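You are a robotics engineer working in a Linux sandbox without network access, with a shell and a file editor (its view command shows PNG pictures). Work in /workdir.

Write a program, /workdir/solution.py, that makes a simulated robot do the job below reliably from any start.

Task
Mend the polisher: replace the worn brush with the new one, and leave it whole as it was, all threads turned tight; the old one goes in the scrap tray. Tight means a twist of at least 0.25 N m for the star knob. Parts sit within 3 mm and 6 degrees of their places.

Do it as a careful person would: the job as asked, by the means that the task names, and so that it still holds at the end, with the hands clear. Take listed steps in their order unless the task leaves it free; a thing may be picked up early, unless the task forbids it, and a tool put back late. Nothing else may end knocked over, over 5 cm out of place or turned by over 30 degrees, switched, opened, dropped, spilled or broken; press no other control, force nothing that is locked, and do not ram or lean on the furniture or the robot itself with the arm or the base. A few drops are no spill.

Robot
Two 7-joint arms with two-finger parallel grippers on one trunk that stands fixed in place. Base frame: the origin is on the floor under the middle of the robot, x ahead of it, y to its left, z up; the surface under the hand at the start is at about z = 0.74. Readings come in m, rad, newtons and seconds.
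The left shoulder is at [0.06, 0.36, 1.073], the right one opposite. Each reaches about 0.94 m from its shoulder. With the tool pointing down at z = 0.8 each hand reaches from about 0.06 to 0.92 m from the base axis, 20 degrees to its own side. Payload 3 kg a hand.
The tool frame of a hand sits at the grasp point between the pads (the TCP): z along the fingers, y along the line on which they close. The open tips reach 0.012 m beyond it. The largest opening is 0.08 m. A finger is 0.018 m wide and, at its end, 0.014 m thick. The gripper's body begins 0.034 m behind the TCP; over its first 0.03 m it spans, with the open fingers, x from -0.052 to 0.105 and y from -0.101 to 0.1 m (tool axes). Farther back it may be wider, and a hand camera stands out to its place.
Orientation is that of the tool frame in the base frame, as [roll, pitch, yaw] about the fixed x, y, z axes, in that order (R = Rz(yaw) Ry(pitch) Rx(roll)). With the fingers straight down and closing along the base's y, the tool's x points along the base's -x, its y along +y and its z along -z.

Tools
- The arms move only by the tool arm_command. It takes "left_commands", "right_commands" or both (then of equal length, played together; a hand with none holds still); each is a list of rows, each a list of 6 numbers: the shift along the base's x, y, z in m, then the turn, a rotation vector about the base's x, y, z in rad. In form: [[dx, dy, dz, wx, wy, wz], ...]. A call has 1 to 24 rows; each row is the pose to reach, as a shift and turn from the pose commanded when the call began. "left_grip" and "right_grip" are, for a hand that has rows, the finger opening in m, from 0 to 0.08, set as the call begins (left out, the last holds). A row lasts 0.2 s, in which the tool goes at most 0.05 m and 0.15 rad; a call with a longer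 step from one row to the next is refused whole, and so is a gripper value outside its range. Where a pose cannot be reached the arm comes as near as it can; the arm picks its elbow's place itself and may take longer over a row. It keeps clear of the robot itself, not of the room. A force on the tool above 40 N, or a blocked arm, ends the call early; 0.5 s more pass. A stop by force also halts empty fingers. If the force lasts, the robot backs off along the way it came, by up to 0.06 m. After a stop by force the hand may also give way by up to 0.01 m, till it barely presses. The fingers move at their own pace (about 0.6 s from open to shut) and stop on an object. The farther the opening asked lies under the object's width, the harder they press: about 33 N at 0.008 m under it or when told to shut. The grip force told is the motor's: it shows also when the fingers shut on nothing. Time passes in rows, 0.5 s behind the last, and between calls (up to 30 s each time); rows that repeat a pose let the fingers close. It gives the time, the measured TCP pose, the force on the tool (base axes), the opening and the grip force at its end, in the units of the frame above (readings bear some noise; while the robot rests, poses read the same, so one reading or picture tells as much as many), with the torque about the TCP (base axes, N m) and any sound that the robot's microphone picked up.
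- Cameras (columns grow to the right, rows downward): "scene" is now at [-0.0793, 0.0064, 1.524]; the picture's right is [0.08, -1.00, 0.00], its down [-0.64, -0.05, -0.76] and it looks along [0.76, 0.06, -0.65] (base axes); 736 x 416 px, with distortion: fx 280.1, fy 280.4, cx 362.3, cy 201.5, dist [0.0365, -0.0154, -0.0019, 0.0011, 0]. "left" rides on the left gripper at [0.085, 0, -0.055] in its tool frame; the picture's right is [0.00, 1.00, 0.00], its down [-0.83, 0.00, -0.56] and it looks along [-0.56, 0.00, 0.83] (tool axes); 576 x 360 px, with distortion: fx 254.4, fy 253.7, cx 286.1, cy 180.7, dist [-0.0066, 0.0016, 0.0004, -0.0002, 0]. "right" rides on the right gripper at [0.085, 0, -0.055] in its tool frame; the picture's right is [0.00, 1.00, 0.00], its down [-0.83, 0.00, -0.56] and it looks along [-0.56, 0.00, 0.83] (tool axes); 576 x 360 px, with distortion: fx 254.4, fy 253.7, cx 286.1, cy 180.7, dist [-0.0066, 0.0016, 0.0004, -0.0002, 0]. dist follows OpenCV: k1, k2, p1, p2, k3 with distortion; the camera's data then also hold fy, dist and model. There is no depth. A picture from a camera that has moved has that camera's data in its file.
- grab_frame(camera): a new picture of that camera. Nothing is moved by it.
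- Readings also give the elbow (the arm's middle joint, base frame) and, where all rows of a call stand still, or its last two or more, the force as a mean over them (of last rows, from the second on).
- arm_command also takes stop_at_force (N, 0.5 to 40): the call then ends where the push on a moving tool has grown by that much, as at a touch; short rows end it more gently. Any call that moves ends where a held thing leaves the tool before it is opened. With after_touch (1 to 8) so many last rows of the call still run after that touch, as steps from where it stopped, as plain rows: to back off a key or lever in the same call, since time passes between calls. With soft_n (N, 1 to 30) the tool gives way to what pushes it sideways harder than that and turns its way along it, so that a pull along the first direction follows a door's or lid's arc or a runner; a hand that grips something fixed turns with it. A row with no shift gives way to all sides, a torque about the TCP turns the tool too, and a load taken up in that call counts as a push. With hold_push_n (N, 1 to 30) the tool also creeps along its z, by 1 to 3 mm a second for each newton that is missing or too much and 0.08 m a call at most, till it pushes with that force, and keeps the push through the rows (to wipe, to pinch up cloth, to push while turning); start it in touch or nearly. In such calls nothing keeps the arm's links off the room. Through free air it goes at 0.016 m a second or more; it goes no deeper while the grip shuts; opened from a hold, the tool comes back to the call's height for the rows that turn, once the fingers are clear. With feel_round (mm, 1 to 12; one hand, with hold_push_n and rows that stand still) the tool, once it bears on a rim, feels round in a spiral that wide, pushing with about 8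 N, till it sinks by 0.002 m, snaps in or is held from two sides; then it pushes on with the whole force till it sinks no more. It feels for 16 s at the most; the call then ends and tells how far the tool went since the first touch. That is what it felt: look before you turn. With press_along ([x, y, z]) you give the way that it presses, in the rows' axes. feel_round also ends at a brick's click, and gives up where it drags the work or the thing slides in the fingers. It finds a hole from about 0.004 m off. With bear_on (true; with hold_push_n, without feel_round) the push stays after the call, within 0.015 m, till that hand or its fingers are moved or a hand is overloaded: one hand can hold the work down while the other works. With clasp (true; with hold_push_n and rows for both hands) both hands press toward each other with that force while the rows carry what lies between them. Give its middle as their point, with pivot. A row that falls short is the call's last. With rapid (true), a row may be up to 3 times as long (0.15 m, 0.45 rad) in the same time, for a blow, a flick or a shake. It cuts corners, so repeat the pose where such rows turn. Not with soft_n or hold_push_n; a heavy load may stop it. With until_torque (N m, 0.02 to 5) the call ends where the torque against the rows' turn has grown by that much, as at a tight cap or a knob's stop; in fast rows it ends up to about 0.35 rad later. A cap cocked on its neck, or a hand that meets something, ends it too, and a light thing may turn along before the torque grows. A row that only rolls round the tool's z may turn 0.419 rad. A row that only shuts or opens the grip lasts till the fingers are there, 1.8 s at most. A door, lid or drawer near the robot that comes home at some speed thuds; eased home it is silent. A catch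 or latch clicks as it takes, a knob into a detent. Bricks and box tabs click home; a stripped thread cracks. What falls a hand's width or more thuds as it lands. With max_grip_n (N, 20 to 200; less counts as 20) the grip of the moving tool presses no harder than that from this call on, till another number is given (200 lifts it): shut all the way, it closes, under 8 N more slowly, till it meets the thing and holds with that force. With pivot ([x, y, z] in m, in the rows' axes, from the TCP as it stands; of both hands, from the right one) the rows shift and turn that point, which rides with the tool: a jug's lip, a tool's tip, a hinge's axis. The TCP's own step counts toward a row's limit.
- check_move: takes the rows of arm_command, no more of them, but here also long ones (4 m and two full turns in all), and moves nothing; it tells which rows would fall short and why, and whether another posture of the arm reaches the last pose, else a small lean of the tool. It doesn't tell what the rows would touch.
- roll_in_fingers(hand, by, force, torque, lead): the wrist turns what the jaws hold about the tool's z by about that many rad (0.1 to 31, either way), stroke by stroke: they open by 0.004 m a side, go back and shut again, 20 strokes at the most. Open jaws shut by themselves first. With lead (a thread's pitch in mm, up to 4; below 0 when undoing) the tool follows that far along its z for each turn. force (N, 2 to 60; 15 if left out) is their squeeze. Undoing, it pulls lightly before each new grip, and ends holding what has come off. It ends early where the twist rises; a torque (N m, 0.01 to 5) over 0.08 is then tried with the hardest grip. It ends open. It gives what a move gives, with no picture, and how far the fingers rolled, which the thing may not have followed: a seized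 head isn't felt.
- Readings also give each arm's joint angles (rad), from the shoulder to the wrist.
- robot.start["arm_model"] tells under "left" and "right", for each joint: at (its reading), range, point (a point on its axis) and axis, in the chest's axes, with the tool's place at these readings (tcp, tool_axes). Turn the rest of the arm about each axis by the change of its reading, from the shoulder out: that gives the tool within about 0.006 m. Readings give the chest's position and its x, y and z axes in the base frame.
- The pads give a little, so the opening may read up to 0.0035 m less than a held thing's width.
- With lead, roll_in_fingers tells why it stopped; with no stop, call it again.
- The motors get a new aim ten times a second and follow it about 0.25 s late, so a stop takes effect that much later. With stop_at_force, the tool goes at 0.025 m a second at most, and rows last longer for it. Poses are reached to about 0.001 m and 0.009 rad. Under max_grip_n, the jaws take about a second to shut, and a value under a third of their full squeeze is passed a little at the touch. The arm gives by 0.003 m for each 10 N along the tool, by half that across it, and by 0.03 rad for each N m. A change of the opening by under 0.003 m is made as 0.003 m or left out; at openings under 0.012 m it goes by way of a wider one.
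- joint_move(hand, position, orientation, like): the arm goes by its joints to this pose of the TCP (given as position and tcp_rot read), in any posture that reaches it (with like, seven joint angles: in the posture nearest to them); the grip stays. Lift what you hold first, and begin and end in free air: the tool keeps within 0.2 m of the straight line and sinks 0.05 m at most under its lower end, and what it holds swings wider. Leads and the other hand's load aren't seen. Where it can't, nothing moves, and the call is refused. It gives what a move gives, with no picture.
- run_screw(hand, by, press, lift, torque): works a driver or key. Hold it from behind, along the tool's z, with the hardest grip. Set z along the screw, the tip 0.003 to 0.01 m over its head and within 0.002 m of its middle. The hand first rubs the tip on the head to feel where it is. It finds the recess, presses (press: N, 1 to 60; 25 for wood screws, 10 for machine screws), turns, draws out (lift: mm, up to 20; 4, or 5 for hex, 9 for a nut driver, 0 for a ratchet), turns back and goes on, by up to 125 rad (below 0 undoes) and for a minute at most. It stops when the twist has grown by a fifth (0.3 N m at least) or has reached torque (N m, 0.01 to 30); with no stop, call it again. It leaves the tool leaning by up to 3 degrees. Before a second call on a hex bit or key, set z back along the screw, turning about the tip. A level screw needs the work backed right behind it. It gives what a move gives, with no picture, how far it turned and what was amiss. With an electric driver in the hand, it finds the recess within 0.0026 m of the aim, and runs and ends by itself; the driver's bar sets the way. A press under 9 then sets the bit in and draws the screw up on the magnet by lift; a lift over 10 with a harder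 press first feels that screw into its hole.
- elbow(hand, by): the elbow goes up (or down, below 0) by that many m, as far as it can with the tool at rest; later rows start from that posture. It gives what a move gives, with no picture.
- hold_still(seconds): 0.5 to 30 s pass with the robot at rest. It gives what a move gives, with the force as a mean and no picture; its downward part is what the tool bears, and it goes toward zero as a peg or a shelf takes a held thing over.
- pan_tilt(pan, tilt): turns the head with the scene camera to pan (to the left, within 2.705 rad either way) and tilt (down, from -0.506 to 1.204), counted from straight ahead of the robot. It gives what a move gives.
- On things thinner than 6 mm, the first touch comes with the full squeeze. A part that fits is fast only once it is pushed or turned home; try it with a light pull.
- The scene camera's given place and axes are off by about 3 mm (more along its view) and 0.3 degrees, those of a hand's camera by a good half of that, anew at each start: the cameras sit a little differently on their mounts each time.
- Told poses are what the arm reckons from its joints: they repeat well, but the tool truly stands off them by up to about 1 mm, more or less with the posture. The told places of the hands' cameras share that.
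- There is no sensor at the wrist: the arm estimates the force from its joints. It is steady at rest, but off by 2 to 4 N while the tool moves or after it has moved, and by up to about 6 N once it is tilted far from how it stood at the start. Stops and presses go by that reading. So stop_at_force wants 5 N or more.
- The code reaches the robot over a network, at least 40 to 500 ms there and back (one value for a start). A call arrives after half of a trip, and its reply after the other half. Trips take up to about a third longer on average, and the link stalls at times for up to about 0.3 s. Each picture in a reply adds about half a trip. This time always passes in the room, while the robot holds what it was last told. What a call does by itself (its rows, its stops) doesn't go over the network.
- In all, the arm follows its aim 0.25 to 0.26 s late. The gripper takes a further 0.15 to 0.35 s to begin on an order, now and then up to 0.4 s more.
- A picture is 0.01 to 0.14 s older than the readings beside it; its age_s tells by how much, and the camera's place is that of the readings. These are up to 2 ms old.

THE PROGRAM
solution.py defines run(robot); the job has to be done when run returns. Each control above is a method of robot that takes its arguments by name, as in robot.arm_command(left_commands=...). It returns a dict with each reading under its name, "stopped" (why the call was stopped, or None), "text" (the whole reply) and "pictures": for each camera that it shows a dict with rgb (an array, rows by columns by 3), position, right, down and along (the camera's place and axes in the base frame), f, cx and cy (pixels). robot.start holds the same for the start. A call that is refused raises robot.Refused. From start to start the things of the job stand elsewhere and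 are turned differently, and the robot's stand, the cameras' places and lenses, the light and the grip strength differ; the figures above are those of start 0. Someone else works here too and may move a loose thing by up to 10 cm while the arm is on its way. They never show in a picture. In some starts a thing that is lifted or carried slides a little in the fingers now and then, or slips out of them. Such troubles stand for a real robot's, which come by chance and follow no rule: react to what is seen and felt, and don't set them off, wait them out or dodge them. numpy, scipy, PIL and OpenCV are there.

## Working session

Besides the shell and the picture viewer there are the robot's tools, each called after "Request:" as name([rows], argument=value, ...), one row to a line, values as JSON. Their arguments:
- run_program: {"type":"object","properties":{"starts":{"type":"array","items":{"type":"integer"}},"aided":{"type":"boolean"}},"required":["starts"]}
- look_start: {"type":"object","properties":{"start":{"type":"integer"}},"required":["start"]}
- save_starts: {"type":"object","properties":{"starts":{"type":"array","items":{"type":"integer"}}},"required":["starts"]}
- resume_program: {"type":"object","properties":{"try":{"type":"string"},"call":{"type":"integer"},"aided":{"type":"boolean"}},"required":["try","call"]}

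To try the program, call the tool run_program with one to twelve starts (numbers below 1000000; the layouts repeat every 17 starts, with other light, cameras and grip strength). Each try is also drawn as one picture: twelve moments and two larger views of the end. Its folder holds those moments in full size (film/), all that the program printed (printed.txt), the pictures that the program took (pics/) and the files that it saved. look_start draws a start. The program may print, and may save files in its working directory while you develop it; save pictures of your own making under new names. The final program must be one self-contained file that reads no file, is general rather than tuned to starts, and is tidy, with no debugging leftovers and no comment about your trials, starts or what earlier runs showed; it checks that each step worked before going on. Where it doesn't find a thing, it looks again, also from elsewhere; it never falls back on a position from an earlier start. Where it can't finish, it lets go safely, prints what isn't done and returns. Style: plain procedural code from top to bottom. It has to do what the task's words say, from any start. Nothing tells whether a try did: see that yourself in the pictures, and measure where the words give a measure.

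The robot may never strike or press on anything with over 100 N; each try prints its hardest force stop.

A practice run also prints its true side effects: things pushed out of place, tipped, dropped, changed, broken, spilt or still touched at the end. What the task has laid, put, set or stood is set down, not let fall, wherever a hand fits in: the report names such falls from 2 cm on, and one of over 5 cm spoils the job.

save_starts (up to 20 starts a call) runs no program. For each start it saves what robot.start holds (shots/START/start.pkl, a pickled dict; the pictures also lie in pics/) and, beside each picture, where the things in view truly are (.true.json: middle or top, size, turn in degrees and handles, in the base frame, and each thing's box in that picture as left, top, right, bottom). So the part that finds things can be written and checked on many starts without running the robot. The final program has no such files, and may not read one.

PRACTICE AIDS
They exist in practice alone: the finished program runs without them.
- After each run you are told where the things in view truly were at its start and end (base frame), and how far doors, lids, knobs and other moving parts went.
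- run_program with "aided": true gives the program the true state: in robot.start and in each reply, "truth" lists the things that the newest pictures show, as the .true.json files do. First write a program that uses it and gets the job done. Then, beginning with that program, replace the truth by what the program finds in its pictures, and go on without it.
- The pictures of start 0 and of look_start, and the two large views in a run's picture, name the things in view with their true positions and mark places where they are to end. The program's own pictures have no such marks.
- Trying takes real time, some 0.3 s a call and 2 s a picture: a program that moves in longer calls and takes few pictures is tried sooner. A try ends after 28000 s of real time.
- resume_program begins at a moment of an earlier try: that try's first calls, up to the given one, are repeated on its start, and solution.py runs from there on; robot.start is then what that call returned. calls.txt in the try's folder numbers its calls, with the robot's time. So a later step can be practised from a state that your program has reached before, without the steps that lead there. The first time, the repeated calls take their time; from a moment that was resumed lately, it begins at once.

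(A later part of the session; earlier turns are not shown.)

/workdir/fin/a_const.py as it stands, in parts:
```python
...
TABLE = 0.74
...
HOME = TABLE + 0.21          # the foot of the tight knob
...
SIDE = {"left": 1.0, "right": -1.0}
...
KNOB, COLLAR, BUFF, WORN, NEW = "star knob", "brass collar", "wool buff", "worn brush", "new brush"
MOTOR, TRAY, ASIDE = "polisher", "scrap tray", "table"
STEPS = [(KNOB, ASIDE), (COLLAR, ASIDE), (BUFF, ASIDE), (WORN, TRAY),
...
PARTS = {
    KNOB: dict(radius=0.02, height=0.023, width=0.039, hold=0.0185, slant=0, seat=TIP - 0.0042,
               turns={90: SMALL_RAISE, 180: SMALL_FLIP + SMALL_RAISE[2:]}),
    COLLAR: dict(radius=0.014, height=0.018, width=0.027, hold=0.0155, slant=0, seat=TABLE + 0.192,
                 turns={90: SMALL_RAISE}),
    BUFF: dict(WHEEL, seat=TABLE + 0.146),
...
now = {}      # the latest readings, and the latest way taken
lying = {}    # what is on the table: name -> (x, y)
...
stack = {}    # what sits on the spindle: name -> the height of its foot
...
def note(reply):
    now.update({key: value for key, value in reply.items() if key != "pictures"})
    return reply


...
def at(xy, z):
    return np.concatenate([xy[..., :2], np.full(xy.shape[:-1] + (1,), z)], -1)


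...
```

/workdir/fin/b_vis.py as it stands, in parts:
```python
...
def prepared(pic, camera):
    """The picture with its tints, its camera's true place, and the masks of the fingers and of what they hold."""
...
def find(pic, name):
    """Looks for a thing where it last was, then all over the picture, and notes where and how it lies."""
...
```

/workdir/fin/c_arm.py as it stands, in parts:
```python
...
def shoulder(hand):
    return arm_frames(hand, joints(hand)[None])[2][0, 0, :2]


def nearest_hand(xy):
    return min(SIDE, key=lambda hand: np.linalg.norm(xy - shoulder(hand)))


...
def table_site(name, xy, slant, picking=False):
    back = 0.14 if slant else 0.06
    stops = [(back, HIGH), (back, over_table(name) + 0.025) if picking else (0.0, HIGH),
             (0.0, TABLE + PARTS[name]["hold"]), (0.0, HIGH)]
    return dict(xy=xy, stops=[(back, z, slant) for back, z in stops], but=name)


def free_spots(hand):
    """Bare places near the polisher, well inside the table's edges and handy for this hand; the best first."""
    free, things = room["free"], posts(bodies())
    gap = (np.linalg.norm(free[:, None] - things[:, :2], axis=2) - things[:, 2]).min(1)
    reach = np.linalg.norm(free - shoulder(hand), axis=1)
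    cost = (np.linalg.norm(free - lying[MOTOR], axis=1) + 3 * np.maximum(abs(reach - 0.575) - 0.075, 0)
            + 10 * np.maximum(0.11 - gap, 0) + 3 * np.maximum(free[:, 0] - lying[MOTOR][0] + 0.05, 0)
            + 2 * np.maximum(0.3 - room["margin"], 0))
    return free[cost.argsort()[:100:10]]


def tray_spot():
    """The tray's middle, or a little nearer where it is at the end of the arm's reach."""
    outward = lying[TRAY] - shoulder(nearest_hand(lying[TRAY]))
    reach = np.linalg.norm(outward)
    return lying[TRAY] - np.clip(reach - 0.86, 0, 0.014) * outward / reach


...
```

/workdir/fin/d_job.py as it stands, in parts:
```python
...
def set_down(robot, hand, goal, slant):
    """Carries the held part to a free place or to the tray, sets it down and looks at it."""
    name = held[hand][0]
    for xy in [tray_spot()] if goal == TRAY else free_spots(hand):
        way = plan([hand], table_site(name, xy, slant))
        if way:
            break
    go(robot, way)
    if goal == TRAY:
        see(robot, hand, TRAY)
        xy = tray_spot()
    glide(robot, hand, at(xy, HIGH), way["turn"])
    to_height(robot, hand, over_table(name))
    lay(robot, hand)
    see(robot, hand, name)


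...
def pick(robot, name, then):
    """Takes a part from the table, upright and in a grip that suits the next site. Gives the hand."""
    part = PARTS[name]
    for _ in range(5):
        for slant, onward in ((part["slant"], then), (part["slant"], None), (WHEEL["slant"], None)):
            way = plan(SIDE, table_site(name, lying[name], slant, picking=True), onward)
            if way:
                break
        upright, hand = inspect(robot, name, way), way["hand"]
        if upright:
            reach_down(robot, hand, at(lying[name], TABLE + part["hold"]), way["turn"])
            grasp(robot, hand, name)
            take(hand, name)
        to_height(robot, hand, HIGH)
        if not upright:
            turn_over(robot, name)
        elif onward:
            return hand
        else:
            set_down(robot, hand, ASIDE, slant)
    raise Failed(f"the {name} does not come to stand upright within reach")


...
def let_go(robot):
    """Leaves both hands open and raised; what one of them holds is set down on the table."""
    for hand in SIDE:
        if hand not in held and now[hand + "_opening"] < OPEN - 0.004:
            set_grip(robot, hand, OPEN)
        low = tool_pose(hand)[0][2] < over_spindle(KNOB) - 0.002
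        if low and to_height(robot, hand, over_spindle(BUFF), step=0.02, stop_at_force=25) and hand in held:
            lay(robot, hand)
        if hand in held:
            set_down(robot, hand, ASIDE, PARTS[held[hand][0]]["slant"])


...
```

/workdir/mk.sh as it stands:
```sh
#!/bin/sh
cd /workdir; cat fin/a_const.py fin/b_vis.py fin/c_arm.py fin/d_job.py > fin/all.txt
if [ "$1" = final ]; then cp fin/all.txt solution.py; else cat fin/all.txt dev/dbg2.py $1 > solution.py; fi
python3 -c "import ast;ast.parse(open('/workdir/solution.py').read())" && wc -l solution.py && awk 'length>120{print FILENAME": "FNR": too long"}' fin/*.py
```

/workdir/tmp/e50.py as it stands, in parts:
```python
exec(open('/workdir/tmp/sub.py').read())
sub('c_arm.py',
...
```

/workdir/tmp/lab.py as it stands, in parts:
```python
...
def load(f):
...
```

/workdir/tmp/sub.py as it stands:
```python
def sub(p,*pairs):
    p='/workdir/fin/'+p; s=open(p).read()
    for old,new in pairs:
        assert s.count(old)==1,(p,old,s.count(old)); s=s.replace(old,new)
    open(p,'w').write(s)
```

```bash
cd /workdir && cat > tmp/t44.py <<'E'
exec(open('/workdir/tmp/lab.py').read())
import json,os
rows=[]
for d in sorted(os.listdir('shots'),key=int):
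    s=pickle.load(open(f'shots/{d}/start.pkl','rb')); now.clear(); note(s)
    for x in (lying,turned,stack,held,mounts,room): x.clear()
    T={t['name']:t for t in json.load(open(f'shots/{d}/pics/000_scene.true.json'))['things']}
    tr={}
    for n,k in ((MOTOR,'upright shoe polisher'),(TRAY,'shine scrap'),(NEW,NEW)):
        if k in T: tr[n]=np.array(T[k].get('centre',T[k].get('top'))[:2])
    stack.update({name: PARTS[name]["seat"] for name in (WORN, BUFF, COLLAR)}, **{KNOB: HOME})
    raw=s['pictures']['scene']; pic=prepared(raw,'scene'); out=d.ljust(5)
    for n in (MOTOR,TRAY,NEW):
        ok=find(pic,n); out+=' %s'%(str(np.round((lying[n]-tr[n])*1e3).astype(int)) if ok and n in tr else str(ok)).ljust(10)
    if MOTOR in lying and MOTOR in tr:
        rays=[at(xy,TABLE+0.06)-pic['position'] for xy in (tr[MOTOR],lying[MOTOR])]
        R=Rotation.align_vectors(rays[0]/np.linalg.norm(rays[0]),rays[1]/np.linalg.norm(rays[1]))[0]
        for p2 in (dict(raw,position=raw['position']+at(tr[MOTOR]-lying[MOTOR],0)),dict(raw,**{k:R.apply(raw[k]) for k in ('right','down','along')})):
            out+=' |'; p2=prepared(p2,'scene'); lying[MOTOR]=tr[MOTOR]
            for n in (TRAY,NEW):
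                ok=find(p2,n); out+=' %s'%(str(np.round((lying[n]-tr[n])*1e3).astype(int)) if ok and n in tr else str(ok)).ljust(10)
    if TRAY in tr: out+=' reach %.3f'%np.linalg.norm(tr[TRAY]-shoulder(nearest_hand(tr[TRAY])))
    print(out)
E
python3 tmp/t44.py
```

```text
0     [19  4]    [14  2]    [10  3]    | [-5 -3]    [-9 -1]    | [-7  1]    [-10  -5]  reach 0.781
1     [10  4]    [2 3]      [-1  6]    | [-10   3]  [-11   2]  | [-8  1]    [-12   0]  reach 0.663
2     [ 2 -2]    [-4 -3]    [-2 -4]    | [-5 -1]    [-5 -3]    | [-4 -1]    [-5 -3]    reach 0.790
3     [11 -1]    [-12  -3]  [-6 -7]    | [-25   0]  [-18  -6]  | [-26   2]  [-17  -8]  reach 0.842
4     [17 10]    [1 8]      [ 5 10]    | [-15  -2]  [-12   0]  | [-18   0]  [-14  -5]  reach 0.857
5     [10  5]    [-1  5]    [-2  5]    | [-12   1]  [-12   0]  | [-13   2]  [-11  -1]  reach 0.705
6     [15  5]    [9 0]      [6 7]      | [-6 -4]    [-10   2]  | [-8 -2]    [-10   1]  reach 0.888
7     [22 -1]    [ 4 -4]    [ 4 -2]    | [-18  -3]  [-18  -1]  | [-15   1]  [-17  -4]  reach 0.668
8     [25 -1]    [16 -3]    [13  4]    | [-13  -3]  [-10   2]  | [-15   1]  [-7 -1]    reach 0.872
9     [13  5]    [4 2]      [-1  2]    | [-10  -4]  [-12  -2]  | [-12  -2]  [-13  -4]  reach 0.860
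10    [12 -2]    [ 2 -2]    [-1 -1]    | [-11   0]  [-13   0]  | [-12   3]  [-15  -2]  reach 0.732
11    [-5  2]    [-10   1]  [-9  1]    | [-6 -3]    [-3 -1]    | [-4 -3]    [-3 -1]    reach 0.710
12    [19  5]    [8 1]      [4 3]      | [-10  -4]  [-16  -3]  | [-12   0]  [-14  -1]  reach 0.679
13    [14  4]    [-1  3]    [-4  0]    | [-15  -1]  [-18  -5]  | [-16   0]  [-22  -7]  reach 0.685
14    [21 -4]    [ 9 -2]    [11 -2]    | [-11   2]  [-10   2]  | [-9  4]    [-7  0]    reach 0.612
15    [15 -2]    [ 6 -1]    [ 4 -2]    | [-7  1]    [-9  1]    | [-7  3]    [-9  0]    reach 0.657
16    [12  5]    [0 8]      [-1  6]    | [-15   2]  [-13   1]  | [-13   3]  [-13  -1]  reach 0.586
516   [34  2]    [31 -5]    [25  1]    | [ -2 -11]  [-12  -1]  | [-8 -2]    [-13  -5]  reach 0.888
1000  [6 6]      [-8 11]    [-7  7]    | [-13   5]  [-14   1]  | [-12   5]  [-14   0]  reach 0.612
1001  [ 7 -4]    [ 2 -7]    [-5 -4]    | [-6 -4]    [-11  -1]  | [-8 -2]    [-12  -2]  reach 0.657
1002  [-1  8]    [-6 11]    [-7  7]    | [-6  2]    [-8 -1]    | [-6  2]    [-8 -1]    reach 0.586
1003  [22  1]    [15 -3]    [11  1]    | [-9 -3]    [-10   0]  | [-11  -1]  [-11  -4]  reach 0.781
1004  [12  4]    [3 3]      [0 4]      | [-8 -1]    [-12   0]  | [-10   1]  [-11  -2]  reach 0.663
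1005  [ 8 -4]    [ 4 -4]    [ 1 -1]    | [-6  0]    [-9  1]    | [-8  1]    [-9  0]    reach 0.789
1006  [21  4]    [8 2]      [ 0 -1]    | [-10  -2]  [-20  -5]  | [-15   0]  [-18  -7]  reach 0.842
1007  [18  8]    [11  5]    [ 7 10]    | [-9 -2]    [-11   2]  | [-11  -1]  [-11  -3]  reach 0.857
1008  [16 -6]    [ 3 -4]    [ 3 -4]    | [-12   3]  [-13   2]  | [-11   5]  [-10   0]  reach 0.705
1009  [14  1]    [ 1 -2]    [3 1]      | [-13   0]  [-14  -1]  | [-15   2]  [-12  -3]  reach 0.889
1010  [15  8]    [2 8]      [-3  3]    | [-14   0]  [-18  -5]  | [-12   0]  [-17  -7]  reach 0.668
1011  [21  7]    [13  5]    [9 6]      | [-8 -3]    [-12   0]  | [-15   0]  [-7 -4]    reach 0.872
1012  [22  4]    [12  0]    [13  4]    | [-4 -4]    [-9  0]    | [-12  -2]  [-8 -2]    reach 0.859
1013  [16 -2]    [ 5 -1]    [ 5 -1]    | [-12  -1]  [-11   1]  | [-14   3]  [-13  -1]  reach 0.732
1014  [8 4]      [1 4]      [1 0]      | [-8  1]    [-7 -2]    | [-9  2]    [-7 -4]    reach 0.710
1015  [25  6]    [4 1]      [ 3 -1]    | [-22  -7]  [-22  -7]  | [-19   0]  [-20  -4]  reach 0.679
1016  [16  8]    [3 5]      [4 7]      | [-15  -5]  [-12  -3]  | [-14  -2]  [-18  -5]  reach 0.685
1017  [20 -1]    [8 0]      [9 2]      | [-11   1]  [-13   2]  | [-10   3]  [-10   0]  reach 0.612
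1018  [19 -2]    [ 8 -4]    [ 7 -1]    | [-11  -1]  [-13   0]  | [-9  1]    [-13  -2]  reach 0.657
1019  [12 -8]    [ 5 -7]    False      | [-8  2]    False      | [-6  3]    False      reach 0.586
1020  [14  1]    [8 2]      [4 3]      | [-9 -2]    [-9  3]    | [-10   3]  [-11  -1]  reach 0.781
1021  [ 7 -2]    [-3  0]    [-4 -1]    | [-9  2]    [-11   1]  | [-10   3]  [-11   0]  reach 0.663
1022  [13  2]    [8 4]      [3 6]      | [-9  0]    [-12   3]  | [-12   1]  [-11   1]  reach 0.789
1023  [20  2]    [ 8 -2]    [4 0]      | [-12  -4]  [-17  -2]  | [-19  -1]  [-16  -5]  reach 0.842
1024  [6 4]      [-4  3]    [-7  2]    | [-10  -1]  [-14  -1]  | [-12   0]  [-14  -3]  reach 0.857
1025  [5 0]      [-4  3]    [-6  0]    | [-10   2]  [-12   0]  | [-10   2]  [-9  0]    reach 0.705
1026  [ 7 11]    [-7  9]    [-3  9]    | [-16  -4]  [-11  -2]  | [-16  -2]  [-12  -4]  reach 0.888
1027  [18 -4]    [ 2 -5]    [-3 -7]    | [-15   0]  [-21  -3]  | [-14   3]  [-20  -4]  reach 0.668
1028  [ 8 -1]    [-3 -1]    [-3  2]    | [-11  -1]  [-11   4]  | [-13   0]  [-11   2]  reach 0.872
1029  [9 6]      [-4  6]    [-4  5]    | [-12   0]  [-13   0]  | [-14   2]  [-14  -2]  reach 0.860
1030  [24  1]    [10  0]    [8 1]      | [-17  -1]  [-16   0]  | [-17   3]  [-18  -4]  reach 0.732
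1031  [5 5]      [-4  8]    [-4  5]    | [-10   4]  [-11  -1]  | [-10   4]  [-11  -2]  reach 0.710
1032  [22  2]    [ 8 -6]    [ 4 -3]    | [-18  -7]  [-16  -5]  | [-15  -3]  [-16  -4]  reach 0.679
1033  [15  9]    [5 8]      [ 1 11]    | [-12  -1]  [-13   2]  | [-11   0]  [-17  -3]  reach 0.685
1034  [16  3]    [6 3]      [-1  6]    | [-11   0]  [-15   3]  | [-11   3]  [-14   1]  reach 0.612
1035  [4 4]      [-3  5]    [-8  4]    | [-8 -1]    [-11   0]  | [-8 -1]    [-12  -2]  reach 0.657
1036  [16 -8]    [ 4 -3]    [ 2 -3]    | [-13   4]  [-14   5]  | [-12   7]  [-14   3]  reach 0.586
1037  [12 -2]    [ 1 -2]    [ 0 -1]    | [-12   0]  [-12   1]  | [-13   4]  [-13  -1]  reach 0.781
1038  [14  2]    [2 5]      [-1  3]    | [-13   2]  [-14   1]  | [-13   4]  [-14   0]  reach 0.663
```

```bash
cd /workdir && cat > tmp/e51.py <<'E'
exec(open('/workdir/tmp/sub.py').read())
sub('a_const.py',
('''MOTOR, TRAY, ASIDE = "polisher", "scrap tray", "table"''','''MOTOR, TRAY, ASIDE, BETWEEN = "polisher", "scrap tray", "table", "table between the hands"'''))
sub('c_arm.py',
('''def free_spots(hand):
    """Bare places near the polisher, well inside the table's edges and handy for this hand; the best first."""
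''','''def free_spots(*hands):
    """Bare places near the polisher, well inside the table's edges and handy for these hands; the best first."""
'''),
('''    reach = np.linalg.norm(free - shoulder(hand), axis=1)
''','''    reach = np.max([np.linalg.norm(free - shoulder(hand), axis=1) for hand in hands], 0)
'''),
('''    """The tray's middle, or a little nearer where it is at the end of the arm's reach."""
    outward = lying[TRAY] - shoulder(nearest_hand(lying[TRAY]))
    reach = np.linalg.norm(outward)
    return lying[TRAY] - np.clip(reach - 0.86, 0, 0.014) * outward / reach
''','''    """The tray's middle, or as near to it as the arm reaches."""
    origin = shoulder(nearest_hand(lying[TRAY]))
    away = np.linalg.norm(lying[TRAY] - origin)
    reach = np.interp(away, (0, 0.874, 0.888, 0.902), (0, 0.874, 0.874, 0.886))
    return origin + (lying[TRAY] - origin) * reach / away
'''))
sub('d_job.py',
('''    for xy in [tray_spot()] if goal == TRAY else free_spots(hand):''','''    for xy in [tray_spot()] if goal == TRAY else free_spots(hand) if goal == ASIDE else free_spots(*SIDE):'''),
('''            set_down(robot, hand, ASIDE, slant)''','''            set_down(robot, hand, BETWEEN, slant)'''),
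('''            set_down(robot, hand, ASIDE, PARTS''','''            set_down(robot, hand, BETWEEN, PARTS'''))
E
python3 tmp/e51.py && ./mk.sh; grep -n "free_spots" fin/*.py; sed -n 130,200p runs/039_start511/calls.txt | tr '\n' ';'; ls runs/039_start511/pics/*.png | tr '\n' ' ' | sed 's#runs/039_start511/pics/##g'
```

```text
1136 solution.py
fin/c_arm.py:139:def free_spots(*hands):
fin/d_job.py:118:    for xy in [tray_spot()] if goal == TRAY else free_spots(hand) if goal == ASIDE else free_spots(*SIDE):
fin/d_job.py:151:    spot, low = free_spots(nearest_hand(lying[name]))[0], over_table(name)
fin/d_job.py:367:        spot = tray_spot() if goal == TRAY else free_spots(nearest_hand(lying[MOTOR]))[0]
130 263.7 s arm_command;131 265.3 s arm_command;132 267.4 s arm_command;133 269.6 s arm_command;134 270.1 s grab_frame;135 273.8 s joint_move;136 274.3 s grab_frame;137 276.6 s arm_command;138 283.6 s arm_command;139 285.7 s arm_command;140 287.4 s arm_command;141 290.8 s arm_command;142 292.7 s joint_move;143 294.2 s joint_move;144 294.6 s grab_frame;145 296.9 s arm_command;146 298.8 s arm_command;147 303.8 s arm_command;148 305.3 s arm_command;149 306.8 s arm_command;150 309.0 s arm_command;151 311.1 s arm_command;152 311.6 s grab_frame;153 316.3 s joint_move;154 319.1 s joint_move;155 319.5 s grab_frame;156 321.7 s arm_command;157 322.2 s grab_frame;158 324.6 s arm_command;159 325.0 s grab_frame;160 327.1 s arm_command;161 331.6 s arm_command;162 333.1 s arm_command;163 335.3 s arm_command;164 337.1 s joint_move;165 337.6 s grab_frame;166 339.9 s arm_command;167 341.3 s arm_command;168 344.3 s arm_command;169 346.0 s arm_command;170 347.7 s arm_command;171 350.6 s arm_command;172 353.0 s joint_move;173 355.0 s joint_move;174 357.0 s arm_command;175 358.9 s arm_command;176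 364.2 s arm_command;177 365.6 s arm_command;178 367.2 s arm_command;179 369.4 s arm_command;180 371.5 s arm_command;181 372.0 s grab_frame;182 376.9 s joint_move;183 380.0 s joint_move;184 380.4 s grab_frame;185 382.6 s arm_command;186 383.0 s grab_frame;187 385.4 s arm_command;188 385.9 s grab_frame;189 388.0 s arm_command;190 392.4 s arm_command;191 394.7 s arm_command;192 396.8 s arm_command;193 399.1 s joint_move;194 399.5 s grab_frame;195 401.9 s arm_command;196 403.2 s arm_command;197 406.0 s arm_command;198 411.6 s arm_command;199 413.2 s arm_command;200 415.9 s arm_command;000_left.png 000_right.png 000_scene.png 003_scene.png 004_scene.png 005_scene.png 006_scene.png 008_right.png 012_right.png 014_right.png 017_right.png 019_right.png 025_left.png 028_left.png 031_left.png 033_left.png 035_left.png 041_right.png 048_right.png 054_right.png 061_right.png 067_right.png 074_right.png 081_right.png 087_right.png 093_right.png 104_right.png 123_right.png 127_left.png 143_left.png 147_right.png 164_right.png 166_right.png 176_right.png 185_right.png 188_left.png 190_left.png 192_left.png 199_left.png 217_left.png 220_right.png 222_right.png 225_right.png 231_right.png 239_right.png 241_right.png 243_right.png 245_right.png 252_right.png 260_right.png 262_right.png 264_right.png 266_right.png 273_right.png 280_right.png 283_right.png 286_right.png 288_right.png 295_right.png 301_right.png 304_right.png 309_right.png 314_right.png 322_right.png 327_right.png 332_right.png 338_right.png 343_right.png 348_right.png 353_right.png 354_right.png 365_right.png 369_right.png 372_right.png 
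```

```bash
cd /workdir && cat > dev/hand.py <<'E'

_straddle = straddle; _sd = set_down; _once = []
def straddle(robot, name, then=None):
    return _straddle(robot, name, table_site(name, np.array([0.55, 0.42]), 48) if name == WORN else then)
def set_down(robot, hand, goal, slant):
    if goal == BETWEEN and not _once:
        _once.append(1); global free_spots; fs = free_spots
        free_spots = lambda *h: np.array([[0.56, 0.44], [0.5, 0.44], [0.5, 0.35]])
        try: return _sd(robot, hand, goal, slant)
        finally: free_spots = fs
    return _sd(robot, hand, goal, slant)
E
./mk.sh dev/hand.py
```

```text
1147 solution.py
```

Request:
run_program(starts=[516,518], aided=true)

```text
start 516: the program ran to its end; ended at 607 s after 335 calls; force stops 0; side effects: none; picture: runs/041_start516/film.png
truly, at the start (base frame, m): upright shoe polisher middle [0.791, 0.119, 0.851], turned -145.0 degrees; new brush middle [0.824, 0.294, 0.763], turned -3.0 degrees; wool buff middle [0.791, 0.119, 0.909], turned -145.0 degrees; brass collar middle [0.791, 0.119, 0.941], turned -145.0 degrees; star knob middle [0.791, 0.119, 0.961], turned -145.0 degrees; worn brush middle [0.791, 0.119, 0.863], turned -145.0 degrees; shine scrap top [0.932, -0.19, 0.744], turned -111.0 degrees
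truly, at the end (base frame, m): upright shoe polisher middle [0.79, 0.12, 0.851], turned -147.0 degrees; new brush middle [0.791, 0.119, 0.863], turned -20.0 degrees; wool buff middle [0.791, 0.12, 0.909], turned -148.0 degrees; brass collar middle [0.791, 0.119, 0.941], turned -161.0 degrees; star knob middle [0.79, 0.12, 0.961], turned -42.0 degrees; worn brush middle [0.92, -0.192, 0.767], turned 51.0 degrees; shine scrap top [0.932, -0.19, 0.744], turned -111.0 degrees
Trouble: the polisher lies elsewhere than expected.
Trouble: no hand can reach the place.
Done: the new brush is on, the knob is tight and the worn brush lies in the scrap tray.

start 518: the program ran to its end; ended at 635 s after 335 calls; force stops 0; side effects: none; picture: runs/041_start518/film.png
truly, at the start (base frame, m): upright shoe polisher middle [0.714, -0.037, 0.851], turned -122.0 degrees; new brush middle [0.646, 0.195, 0.763], turned 1.0 degrees; wool buff middle [0.714, -0.037, 0.909], turned -122.0 degrees; brass collar middle [0.714, -0.037, 0.941], turned -122.0 degrees; star knob middle [0.714, -0.037, 0.961], turned -122.0 degrees; worn brush middle [0.714, -0.037, 0.863], turned -122.0 degrees; shine scrap top [0.926, -0.259, 0.744], turned -49.0 degrees
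truly, at the end (base frame, m): upright shoe polisher middle [0.714, -0.037, 0.851], turned -122.0 degrees; new brush middle [0.714, -0.037, 0.863], turned 1.0 degrees; wool buff middle [0.714, -0.037, 0.909], turned 178.0 degrees; brass collar middle [0.714, -0.037, 0.941], turned -123.0 degrees; star knob middle [0.714, -0.037, 0.961], turned -27.0 degrees; worn brush middle [0.928, -0.26, 0.767], turned -20.0 degrees; shine scrap top [0.926, -0.259, 0.744], turned -49.0 degrees
Trouble: no hand can reach the place.
Done: the new brush is on, the knob is tight and the worn brush lies in the scrap tray.
```

```bash
cd /workdir; for s in 516 518; do sed -n "/move \['worn/,/move \['new/p" runs/041_start$s/log.txt | grep -v " look " | cut -c1-150; echo; done
```

```text
 229.6  move ['worn brush', 'scrap tray']
 229.6   take_off ['worn brush']
 232.7    went left 285 [-0.1, 0.4, 0.1, 1.7, 1.0, 1.0, 1.3]
 232.7    polisher at [0.7914, 0.1197] [36.0, 0.0] err [0.4, 0.7] true tilt 0
 241.7    guard 12 free [0.7921, 0.1201, 0.8833] F [-3.8, -1.4, 3.6] op 0.0605 aim [0.7914, 0.1197, 0.883]
 243.7    grasped [0.7911, 0.1195, 0.8831] F [-7.1, -2.3, 3.6] op 0.0302
 248.3   set_down ['left', 'scrap tray', 48]
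 248.3     !! go Failed('no hand can reach the place')
 248.3  let_go []
 248.3   set_down ['left', 'table between the hands', 48]
 252.0    went left 225 [-0.4, 1.0, 0.1, 0.8, 0.3, 2.1, 0.5]
 260.4    guard 6 touch [0.5603, 0.4397, 0.7833] F [-3.5, -1.7, 2.1] op 0.03 aim [0.5594, 0.4396, 0.7705]
 261.6    guard 6 touch [0.5605, 0.4397, 0.7832] F [-3.0, -1.4, 2.0] op 0.03 aim [0.5603, 0.4397, 0.745]
 266.8    worn brush at [0.5605, 0.4397] [0.0, 0.0] err [0.5, 0.7] true tilt 0
 266.8  move ['worn brush', 'scrap tray']
 266.8   pick ['worn brush']
 271.2     went left 135 [0.2, 0.7, 0.0, 1.3, -0.5, 1.9, -0.5]
 271.2     worn brush at [0.5598, 0.4397] [0.0, 0.0] err [-0.2, 0.7] true tilt 0
 273.1     worn brush at [0.5605, 0.4397] [0.0, 0.0] err [0.5, 0.7] true tilt 0
 275.4     worn brush at [0.5605, 0.4397] [0.0, 0.0] err [0.5, 0.7] true tilt 0
 275.4    two views: worn brush at [0.5605, 0.4397] [0.0, 0.0] err [0.5, 0.7] true tilt 0
 281.9    guard 12 free [0.561, 0.4399, 0.7828] F [-1.6, -0.3, 2.5] op 0.0601 aim [0.5605, 0.4397, 0.783]
 283.4    grasped [0.5611, 0.4399, 0.7829] F [-1.3, -0.3, 2.6] op 0.0313
 285.2    set_down ['left', 'table between the hands', 48]
 287.6     went left 60 [0.6, 0.2, 0.4, 2.1, -0.8, 1.4, -0.7]
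 295.9     guard 6 touch [0.4993, 0.1385, 0.7826] F [0.4, 1.3, 3.4] op 0.0313 aim [0.4989, 0.1387, 0.7711]
 297.1     guard 6 touch [0.4992, 0.1386, 0.7825] F [-0.1, 1.6, 2.9] op 0.0313 aim [0.4993, 0.1385, 0.745]
 302.2     worn brush at [0.4992, 0.1393] [0.0, 0.0] err [0.2, 0.3] true tilt 0
 308.7     went right 15 [0.5, 0.0, 0.6, 2.4, -1.5, 0.6, -1.1]
 308.7     worn brush at [0.5012, 0.1406] [0.0, 0.0] err [2.2, 1.6] true tilt 0
 310.6     worn brush at [0.4992, 0.1399] [0.0, 0.0] err [0.2, 0.9] true tilt 0
 312.8     worn brush at [0.4999, 0.1399] [0.0, 0.0] err [0.9, 0.9] true tilt 0
 312.8    two views: worn brush at [0.4999, 0.1399] [0.0, 0.0] err [0.9, 0.9] true tilt 0
 318.7    guard 12 free [0.5, 0.1399, 0.7836] F [1.0, 0.6, 0.2] op 0.0601 aim [0.4999, 0.1399, 0.783]
 320.2    grasped [0.5001, 0.1398, 0.7836] F [0.9, 0.6, 0.3] op 0.0307
 322.1   set_down ['right', 'scrap tray', 48]
 323.9    went right 345 [0.2, 0.6, 0.1, 1.7, -1.3, 0.4, -1.5]
 323.9    scrap tray at [0.9343, -0.1896] [70.0, 0.0] err [2.3, 0.4] true tilt None
 332.3    guard 6 touch [0.9212, -0.1913, 0.7875] F [0.1, 0.4, 0.2] op 0.0304 aim [0.9203, -0.1921, 0.77]
 333.6    guard 6 touch [0.921, -0.1921, 0.7873] F [1.5, 0.2, 0.8] op 0.0304 aim [0.9212, -0.1913, 0.745]
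 338.5    worn brush at [0.921, -0.1914] [0.0, 0.0] err [1.0, 0.6] true tilt 0
 338.5  move ['new brush', 'polisher']

 229.0  move ['worn brush', 'scrap tray']
 229.0   take_off ['worn brush']
 236.8    went left 15 [0.3, 0.4, 0.5, 1.9, -1.3, 0.9, -1.3]
 236.8    polisher at [0.7139, -0.0383] [56.0, 0.0] err [-0.1, -2.3] true tilt 0
 246.7    guard 12 free [0.7134, -0.0383, 0.8822] F [1.8, -0.8, 0.7] op 0.0602 aim [0.7139, -0.0383, 0.883]
 248.7    grasped [0.7137, -0.0375, 0.8822] F [0.0, 1.2, 0.6] op 0.0307
 253.3   set_down ['left', 'scrap tray', 48]
 253.3     !! go Failed('no hand can reach the place')
 253.3  let_go []
 253.3   set_down ['left', 'table between the hands', 48]
 257.3    went left 120 [0.4, 0.5, -0.2, 1.6, -0.5, 1.6, -0.7]
 265.8    guard 6 touch [0.5608, 0.4399, 0.7823] F [-0.2, 0.5, -0.8] op 0.0307 aim [0.5599, 0.4401, 0.7711]
 267.1    guard 6 touch [0.5608, 0.4398, 0.7822] F [-0.8, 0.6, -1.0] op 0.0307 aim [0.5608, 0.4399, 0.745]
 272.4    worn brush at [0.5601, 0.4411] [0.0, 0.0] err [0.1, 0.1] true tilt 0
 272.4  move ['worn brush', 'scrap tray']
 272.4   pick ['worn brush']
 276.5     went left 120 [0.6, 0.5, -0.3, 1.6, -0.4, 1.6, -0.7]
 276.5     worn brush at [0.5615, 0.4405] [0.0, 0.0] err [1.5, -0.5] true tilt 0
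 278.6     worn brush at [0.5621, 0.4405] [0.0, 0.0] err [2.1, -0.5] true tilt 0
 280.9     worn brush at [0.5601, 0.4405] [0.0, 0.0] err [0.1, -0.5] true tilt 0
 280.9    two views: worn brush at [0.5608, 0.4405] [0.0, 0.0] err [0.8, -0.5] true tilt 0
 287.6    guard 12 free [0.5607, 0.4413, 0.7833] F [-0.9, 0.1, -1.0] op 0.0598 aim [0.5608, 0.4405, 0.783]
 289.6    grasped [0.5608, 0.4412, 0.7834] F [-0.9, -0.1, -0.9] op 0.0307
 291.7    set_down ['left', 'table between the hands', 48]
 296.1     went left 210 [0.3, 0.7, 0.1, 1.4, 0.6, 1.7, 0.8]
 304.6     guard 6 touch [0.4788, -0.0212, 0.7832] F [-1.1, -1.1, 0.5] op 0.0307 aim [0.4783, -0.0212, 0.7704]
 305.8     guard 6 touch [0.4789, -0.0212, 0.7832] F [-1.0, -1.1, 0.4] op 0.0304 aim [0.4788, -0.0212, 0.745]
 310.9     worn brush at [0.4796, -0.0219] [0.0, 0.0] err [0.6, -0.9] true tilt 0
 318.4     went right 135 [0.3, 0.4, -0.1, 1.8, 0.7, 1.5, 0.7]
 318.4     worn brush at [0.4802, -0.0219] [0.0, 0.0] err [1.2, -0.9] true tilt 0
 320.5     worn brush at [0.4796, -0.0212] [0.0, 0.0] err [0.6, -0.2] true tilt 0
 322.7     worn brush at [0.4796, -0.0205] [0.0, 0.0] err [0.6, 0.5] true tilt 0
 322.7    two views: worn brush at [0.4796, -0.0205] [0.0, 0.0] err [0.6, 0.5] true tilt 0
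 329.4    guard 12 free [0.479, -0.0203, 0.7833] F [0.0, -1.8, 2.4] op 0.0602 aim [0.4796, -0.0205, 0.783]
 331.2    grasped [0.479, -0.0203, 0.7833] F [0.1, -1.6, 2.6] op 0.0307
 333.1   set_down ['right', 'scrap tray', 48]
 335.2    went right 45 [0.1, 0.6, -0.2, 1.6, 1.3, 0.7, 1.4]
 335.2    scrap tray at [0.9279, -0.259] [41.0, 0.0] err [1.9, -0.0] true tilt None
 343.9    guard 6 touch [0.9285, -0.2594, 0.7871] F [2.5, -1.7, -0.2] op 0.0307 aim [0.9283, -0.2589, 0.7705]
 345.3    guard 6 touch [0.9292, -0.2593, 0.7872] F [2.3, -1.6, -0.2] op 0.0307 aim [0.9285, -0.2594, 0.745]
 350.2    worn brush at [0.9279, -0.26] [0.0, 0.0] err [-0.1, 0.0] true tilt 0
 350.2  move ['new brush', 'polisher']
```

```bash
cd /workdir && ./mk.sh final && md5sum solution.py
```

```text
1066 solution.py
36cd4cdad0616425eaa7d90be6a65b69  solution.py
```

Request:
run_program(starts=[522,523,524,525,526,527,528,529,530,531,532,533])

```text
start 522: the program ran to its end; ended at 528 s after 293 calls; force stops 0; side effects: none; picture: runs/042_start522/film.png
truly, at the start (base frame, m): upright shoe polisher middle [0.691, 0.164, 0.851], turned -95.0 degrees; new brush middle [0.695, -0.012, 0.763], turned 9.0 degrees; wool buff middle [0.691, 0.164, 0.909], turned -95.0 degrees; brass collar middle [0.691, 0.164, 0.941], turned -95.0 degrees; star knob middle [0.691, 0.164, 0.961], turned -95.0 degrees; worn brush middle [0.691, 0.164, 0.863], turned -95.0 degrees; shine scrap top [0.73, -0.248, 0.744], turned -120.0 degrees
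truly, at the end (base frame, m): upright shoe polisher middle [0.691, 0.164, 0.851], turned -95.0 degrees; new brush middle [0.691, 0.164, 0.863], turned 39.0 degrees; wool buff middle [0.691, 0.164, 0.909], turned -94.0 degrees; brass collar middle [0.691, 0.164, 0.941], turned -95.0 degrees; star knob middle [0.691, 0.164, 0.961], turned 32.0 degrees; worn brush middle [0.731, -0.249, 0.767], turned -155.0 degrees; shine scrap top [0.73, -0.248, 0.744], turned -120.0 degrees
Done: the new brush is on, the knob is tight and the worn brush lies in the scrap tray.

start 523: the program ran to its end; ended at 512 s after 294 calls; force stops 0; side effects: none; picture: runs/042_start523/film.png
truly, at the start (base frame, m): upright shoe polisher middle [0.621, 0.088, 0.851], turned -75.0 degrees; new brush middle [0.807, 0.306, 0.763], turned -46.0 degrees; wool buff middle [0.621, 0.088, 0.909], turned -75.0 degrees; brass collar middle [0.621, 0.088, 0.941], turned -75.0 degrees; star knob middle [0.621, 0.088, 0.961], turned -75.0 degrees; worn brush middle [0.621, 0.088, 0.863], turned -75.0 degrees; shine scrap top [0.698, -0.111, 0.744], turned -112.0 degrees; scrap tray middle [0.698, -0.111, 0.755], turned -112.0 degrees
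truly, at the end (base frame, m): upright shoe polisher middle [0.621, 0.089, 0.851], turned -75.0 degrees; new brush middle [0.622, 0.089, 0.863], turned -90.0 degrees; wool buff middle [0.622, 0.089, 0.909], turned -60.0 degrees; brass collar middle [0.622, 0.089, 0.941], turned -62.0 degrees; star knob middle [0.621, 0.089, 0.961], turned 78.0 degrees; worn brush middle [0.697, -0.11, 0.767], turned -88.0 degrees; shine scrap top [0.698, -0.111, 0.744], turned -112.0 degrees
Done: the new brush is on, the knob is tight and the worn brush lies in the scrap tray.

start 524: the program ran to its end; ended at 552 s after 294 calls; force stops 0; side effects: none; picture: runs/042_start524/film.png
truly, at the start (base frame, m): upright shoe polisher middle [0.738, -0.112, 0.851], turned -114.0 degrees; new brush middle [0.726, 0.077, 0.763], turned -153.0 degrees; wool buff middle [0.738, -0.112, 0.909], turned -114.0 degrees; brass collar middle [0.738, -0.112, 0.941], turned -114.0 degrees; star knob middle [0.738, -0.112, 0.961], turned -114.0 degrees; worn brush middle [0.738, -0.112, 0.863], turned -114.0 degrees; shine scrap top [0.67, -0.307, 0.744], turned -90.0 degrees
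truly, at the end (base frame, m): upright shoe polisher middle [0.738, -0.113, 0.851], turned -114.0 degrees; new brush middle [0.739, -0.112, 0.863], turned -155.0 degrees; wool buff middle [0.739, -0.113, 0.909], turned -112.0 degrees; brass collar middle [0.739, -0.112, 0.941], turned -121.0 degrees; star knob middle [0.738, -0.113, 0.961], turned 3.0 degrees; worn brush middle [0.669, -0.305, 0.767], turned -115.0 degrees; shine scrap top [0.67, -0.307, 0.744], turned -90.0 degrees
Trouble: the polisher lies elsewhere than expected.
Done: the new brush is on, the knob is tight and the worn brush lies in the scrap tray.

start 525: the program ran to its end; ended at 512 s after 300 calls; force stops 0; side effects: none; picture: runs/042_start525/film.png
truly, at the start (base frame, m): upright shoe polisher middle [0.774, -0.163, 0.851], turned -39.0 degrees; new brush middle [0.798, 0.053, 0.763], turned 85.0 degrees; wool buff middle [0.774, -0.163, 0.909], turned -39.0 degrees; brass collar middle [0.774, -0.163, 0.941], turned -39.0 degrees; star knob middle [0.774, -0.163, 0.961], turned -39.0 degrees; worn brush middle [0.774, -0.163, 0.863], turned -39.0 degrees; shine scrap top [0.716, -0.401, 0.744], turned -129.0 degrees
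truly, at the end (base frame, m): upright shoe polisher middle [0.774, -0.163, 0.851], turned -40.0 degrees; new brush middle [0.774, -0.163, 0.863], turned 40.0 degrees; wool buff middle [0.774, -0.163, 0.909], turned -55.0 degrees; brass collar middle [0.774, -0.163, 0.941], turned -54.0 degrees; star knob middle [0.774, -0.163, 0.961], turned 73.0 degrees; worn brush middle [0.718, -0.402, 0.767], turned -65.0 degrees; shine scrap top [0.716, -0.401, 0.744], turned -129.0 degrees
Done: the new brush is on, the knob is tight and the worn brush lies in the scrap tray.

start 526: the program ran to its end; ended at 605 s after 294 calls; force stops 0; side effects: none; picture: runs/042_start526/film.png
truly, at the start (base frame, m): upright shoe polisher middle [0.717, -0.187, 0.851], turned -61.0 degrees; new brush middle [0.79, 0.0, 0.763], turned 78.0 degrees; wool buff middle [0.717, -0.187, 0.909], turned -61.0 degrees; brass collar middle [0.717, -0.187, 0.941], turned -61.0 degrees; star knob middle [0.717, -0.187, 0.961], turned -61.0 degrees; worn brush middle [0.717, -0.187, 0.863], turned -61.0 degrees; shine scrap top [0.646, -0.381, 0.744], turned -85.0 degrees
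truly, at the end (base frame, m): upright shoe polisher middle [0.718, -0.189, 0.851], turned -62.0 degrees; new brush middle [0.718, -0.189, 0.863], turned 61.0 degrees; wool buff middle [0.718, -0.189, 0.909], turned -66.0 degrees; brass collar middle [0.718, -0.189, 0.941], turned -82.0 degrees; star knob middle [0.718, -0.189, 0.961], turned 50.0 degrees; worn brush middle [0.649, -0.378, 0.767], turned -84.0 degrees; shine scrap top [0.646, -0.381, 0.744], turned -85.0 degrees
Done: the new brush is on, the knob is tight and the worn brush lies in the scrap tray.

start 527: the program ran to its end; ended at 613 s after 327 calls; force stops 0; side effects: none; picture: runs/042_start527/film.png
truly, at the start (base frame, m): upright shoe polisher middle [0.716, -0.001, 0.851], turned -71.0 degrees; new brush middle [0.731, 0.28, 0.763], turned 139.0 degrees; wool buff middle [0.716, -0.001, 0.909], turned -71.0 degrees; brass collar middle [0.716, -0.001, 0.941], turned -71.0 degrees; star knob middle [0.716, -0.001, 0.961], turned -71.0 degrees; worn brush middle [0.716, -0.001, 0.863], turned -71.0 degrees; shine scrap top [0.838, -0.29, 0.744], turned -67.0 degrees
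truly, at the end (base frame, m): upright shoe polisher middle [0.716, -0.001, 0.851], turned -72.0 degrees; new brush middle [0.717, -0.001, 0.863], turned 113.0 degrees; wool buff middle [0.717, -0.001, 0.909], turned -72.0 degrees; brass collar middle [0.717, -0.001, 0.941], turned -92.0 degrees; star knob middle [0.716, -0.001, 0.961], turned -7.0 degrees; worn brush middle [0.838, -0.29, 0.767], turned -97.0 degrees; shine scrap top [0.838, -0.29, 0.744], turned -67.0 degrees
Trouble: the star knob slipped from the fingers.
Trouble: the star knob lies elsewhere than expected.
Done: the new brush is on, the knob is tight and the worn brush lies in the scrap tray.

start 528: the program ran to its end; ended at 598 s after 295 calls; force stops 0; side effects: none; picture: runs/042_start528/film.png
truly, at the start (base frame, m): upright shoe polisher middle [0.669, -0.052, 0.851], turned -92.0 degrees; new brush middle [0.701, 0.145, 0.763], turned -148.0 degrees; wool buff middle [0.669, -0.052, 0.909], turned -92.0 degrees; brass collar middle [0.669, -0.052, 0.941], turned -92.0 degrees; star knob middle [0.669, -0.052, 0.961], turned -92.0 degrees; worn brush middle [0.669, -0.052, 0.863], turned -92.0 degrees; shine scrap top [0.721, -0.311, 0.744], turned -67.0 degrees; scrap tray middle [0.721, -0.311, 0.755], turned -67.0 degrees
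truly, at the end (base frame, m): upright shoe polisher middle [0.668, -0.052, 0.851], turned -92.0 degrees; new brush middle [0.669, -0.052, 0.863], turned -162.0 degrees; wool buff middle [0.668, -0.051, 0.909], turned -81.0 degrees; brass collar middle [0.668, -0.051, 0.941], turned -143.0 degrees; star knob middle [0.668, -0.052, 0.961], turned 8.0 degrees; worn brush middle [0.722, -0.314, 0.767], turned -126.0 degrees; shine scrap top [0.721, -0.311, 0.744], turned -67.0 degrees
Trouble: the brass collar slipped from the fingers.
Done: the new brush is on, the knob is tight and the worn brush lies in the scrap tray.

start 529: the program ran to its end; ended at 573 s after 306 calls; force stops 0; side effects: none; picture: runs/042_start529/film.png
truly, at the start (base frame, m): upright shoe polisher middle [0.595, -0.016, 0.851], turned -121.0 degrees; new brush middle [0.636, 0.226, 0.763], turned -179.0 degrees; wool buff middle [0.595, -0.016, 0.909], turned -121.0 degrees; brass collar middle [0.595, -0.016, 0.941], turned -121.0 degrees; star knob middle [0.595, -0.016, 0.961], turned -121.0 degrees; worn brush middle [0.595, -0.016, 0.863], turned -121.0 degrees; shine scrap top [0.83, -0.186, 0.744], turned -110.0 degrees; leaflet middle [0.921, 0.261, 0.873], turned -85.0 degrees
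truly, at the end (base frame, m): upright shoe polisher middle [0.595, -0.016, 0.851], turned -120.0 degrees; new brush middle [0.596, -0.016, 0.863], turned 150.0 degrees; wool buff middle [0.596, -0.016, 0.909], turned -121.0 degrees; brass collar middle [0.596, -0.016, 0.941], turned -117.0 degrees; star knob middle [0.595, -0.016, 0.961], turned 37.0 degrees; worn brush middle [0.832, -0.186, 0.767], turned -135.0 degrees; shine scrap top [0.83, -0.186, 0.744], turned -110.0 degrees
Done: the new brush is on, the knob is tight and the worn brush lies in the scrap tray.

start 530: the program ran to its end; ended at 625 s after 304 calls; force stops 0; side effects: none; picture: runs/042_start530/film.png
truly, at the start (base frame, m): upright shoe polisher middle [0.718, 0.093, 0.851], turned -71.0 degrees; new brush middle [0.679, 0.287, 0.763], turned 32.0 degrees; wool buff middle [0.718, 0.093, 0.909], turned -71.0 degrees; brass collar middle [0.718, 0.093, 0.941], turned -71.0 degrees; star knob middle [0.718, 0.093, 0.961], turned -71.0 degrees; worn brush middle [0.718, 0.093, 0.863], turned -71.0 degrees; shine scrap top [0.892, -0.228, 0.744], turned -53.0 degrees
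truly, at the end (base frame, m): upright shoe polisher middle [0.718, 0.093, 0.851], turned -71.0 degrees; new brush middle [0.719, 0.093, 0.863], turned 15.0 degrees; wool buff middle [0.719, 0.093, 0.909], turned -134.0 degrees; brass collar middle [0.719, 0.093, 0.941], turned -67.0 degrees; star knob middle [0.718, 0.093, 0.961], turned 36.0 degrees; worn brush middle [0.894, -0.23, 0.767], turned -99.0 degrees; shine scrap top [0.892, -0.228, 0.744], turned -53.0 degrees
Done: the new brush is on, the knob is tight and the worn brush lies in the scrap tray.

start 531: the program ran to its end; ended at 560 s after 297 calls; force stops 0; side effects: none; picture: runs/042_start531/film.png
truly, at the start (base frame, m): upright shoe polisher middle [0.74, 0.002, 0.851], turned -65.0 degrees; new brush middle [0.769, 0.325, 0.763], turned 113.0 degrees; wool buff middle [0.74, 0.002, 0.909], turned -65.0 degrees; brass collar middle [0.74, 0.002, 0.941], turned -65.0 degrees; star knob middle [0.74, 0.002, 0.961], turned -65.0 degrees; worn brush middle [0.74, 0.002, 0.863], turned -65.0 degrees; shine scrap top [0.903, -0.206, 0.744], turned -86.0 degrees
truly, at the end (base frame, m): upright shoe polisher middle [0.74, 0.002, 0.851], turned -65.0 degrees; new brush middle [0.741, 0.002, 0.863], turned 85.0 degrees; wool buff middle [0.74, 0.002, 0.909], turned -51.0 degrees; brass collar middle [0.74, 0.002, 0.941], turned -67.0 degrees; star knob middle [0.74, 0.002, 0.961], turned 44.0 degrees; worn brush middle [0.904, -0.206, 0.767], turned -79.0 degrees; shine scrap top [0.903, -0.206, 0.744], turned -86.0 degrees
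Done: the new brush is on, the knob is tight and the worn brush lies in the scrap tray.

start 532: the program ran to its end; ended at 496 s after 300 calls; force stops 0; side effects: none; picture: runs/042_start532/film.png
truly, at the start (base frame, m): upright shoe polisher middle [0.71, -0.161, 0.851], turned -82.0 degrees; new brush middle [0.659, 0.013, 0.763], turned -110.0 degrees; wool buff middle [0.71, -0.161, 0.909], turned -82.0 degrees; brass collar middle [0.71, -0.161, 0.941], turned -82.0 degrees; star knob middle [0.71, -0.161, 0.961], turned -82.0 degrees; worn brush middle [0.71, -0.161, 0.863], turned -82.0 degrees; shine scrap top [0.764, -0.398, 0.744], turned -103.0 degrees
truly, at the end (base frame, m): upright shoe polisher middle [0.711, -0.161, 0.851], turned -83.0 degrees; new brush middle [0.711, -0.161, 0.863], turned -125.0 degrees; wool buff middle [0.711, -0.161, 0.909], turned -67.0 degrees; brass collar middle [0.711, -0.161, 0.941], turned -98.0 degrees; star knob middle [0.711, -0.161, 0.961], turned 43.0 degrees; worn brush middle [0.766, -0.4, 0.767], turned -97.0 degrees; shine scrap top [0.764, -0.398, 0.744], turned -103.0 degrees
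Done: the new brush is on, the knob is tight and the worn brush lies in the scrap tray.

start 533: the program ran to its end; ended at 509 s after 294 calls; force stops 0; side effects: none; picture: runs/042_start533/film.png
truly, at the start (base frame, m): upright shoe polisher middle [0.791, 0.119, 0.851], turned -145.0 degrees; new brush middle [0.824, 0.294, 0.763], turned -3.0 degrees; wool buff middle [0.791, 0.119, 0.909], turned -145.0 degrees; brass collar middle [0.791, 0.119, 0.941], turned -145.0 degrees; star knob middle [0.791, 0.119, 0.961], turned -145.0 degrees; worn brush middle [0.791, 0.119, 0.863], turned -145.0 degrees; shine scrap top [0.932, -0.19, 0.744], turned -111.0 degrees
truly, at the end (base frame, m): upright shoe polisher middle [0.792, 0.119, 0.851], turned -145.0 degrees; new brush middle [0.792, 0.119, 0.863], turned -19.0 degrees; wool buff middle [0.792, 0.119, 0.909], turned -131.0 degrees; brass collar middle [0.792, 0.119, 0.941], turned -145.0 degrees; star knob middle [0.792, 0.119, 0.961], turned -32.0 degrees; worn brush middle [0.92, -0.194, 0.767], turned -160.0 degrees; shine scrap top [0.932, -0.19, 0.744], turned -111.0 degrees
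Done: the new brush is on, the knob is tight and the worn brush lies in the scrap tray.
```

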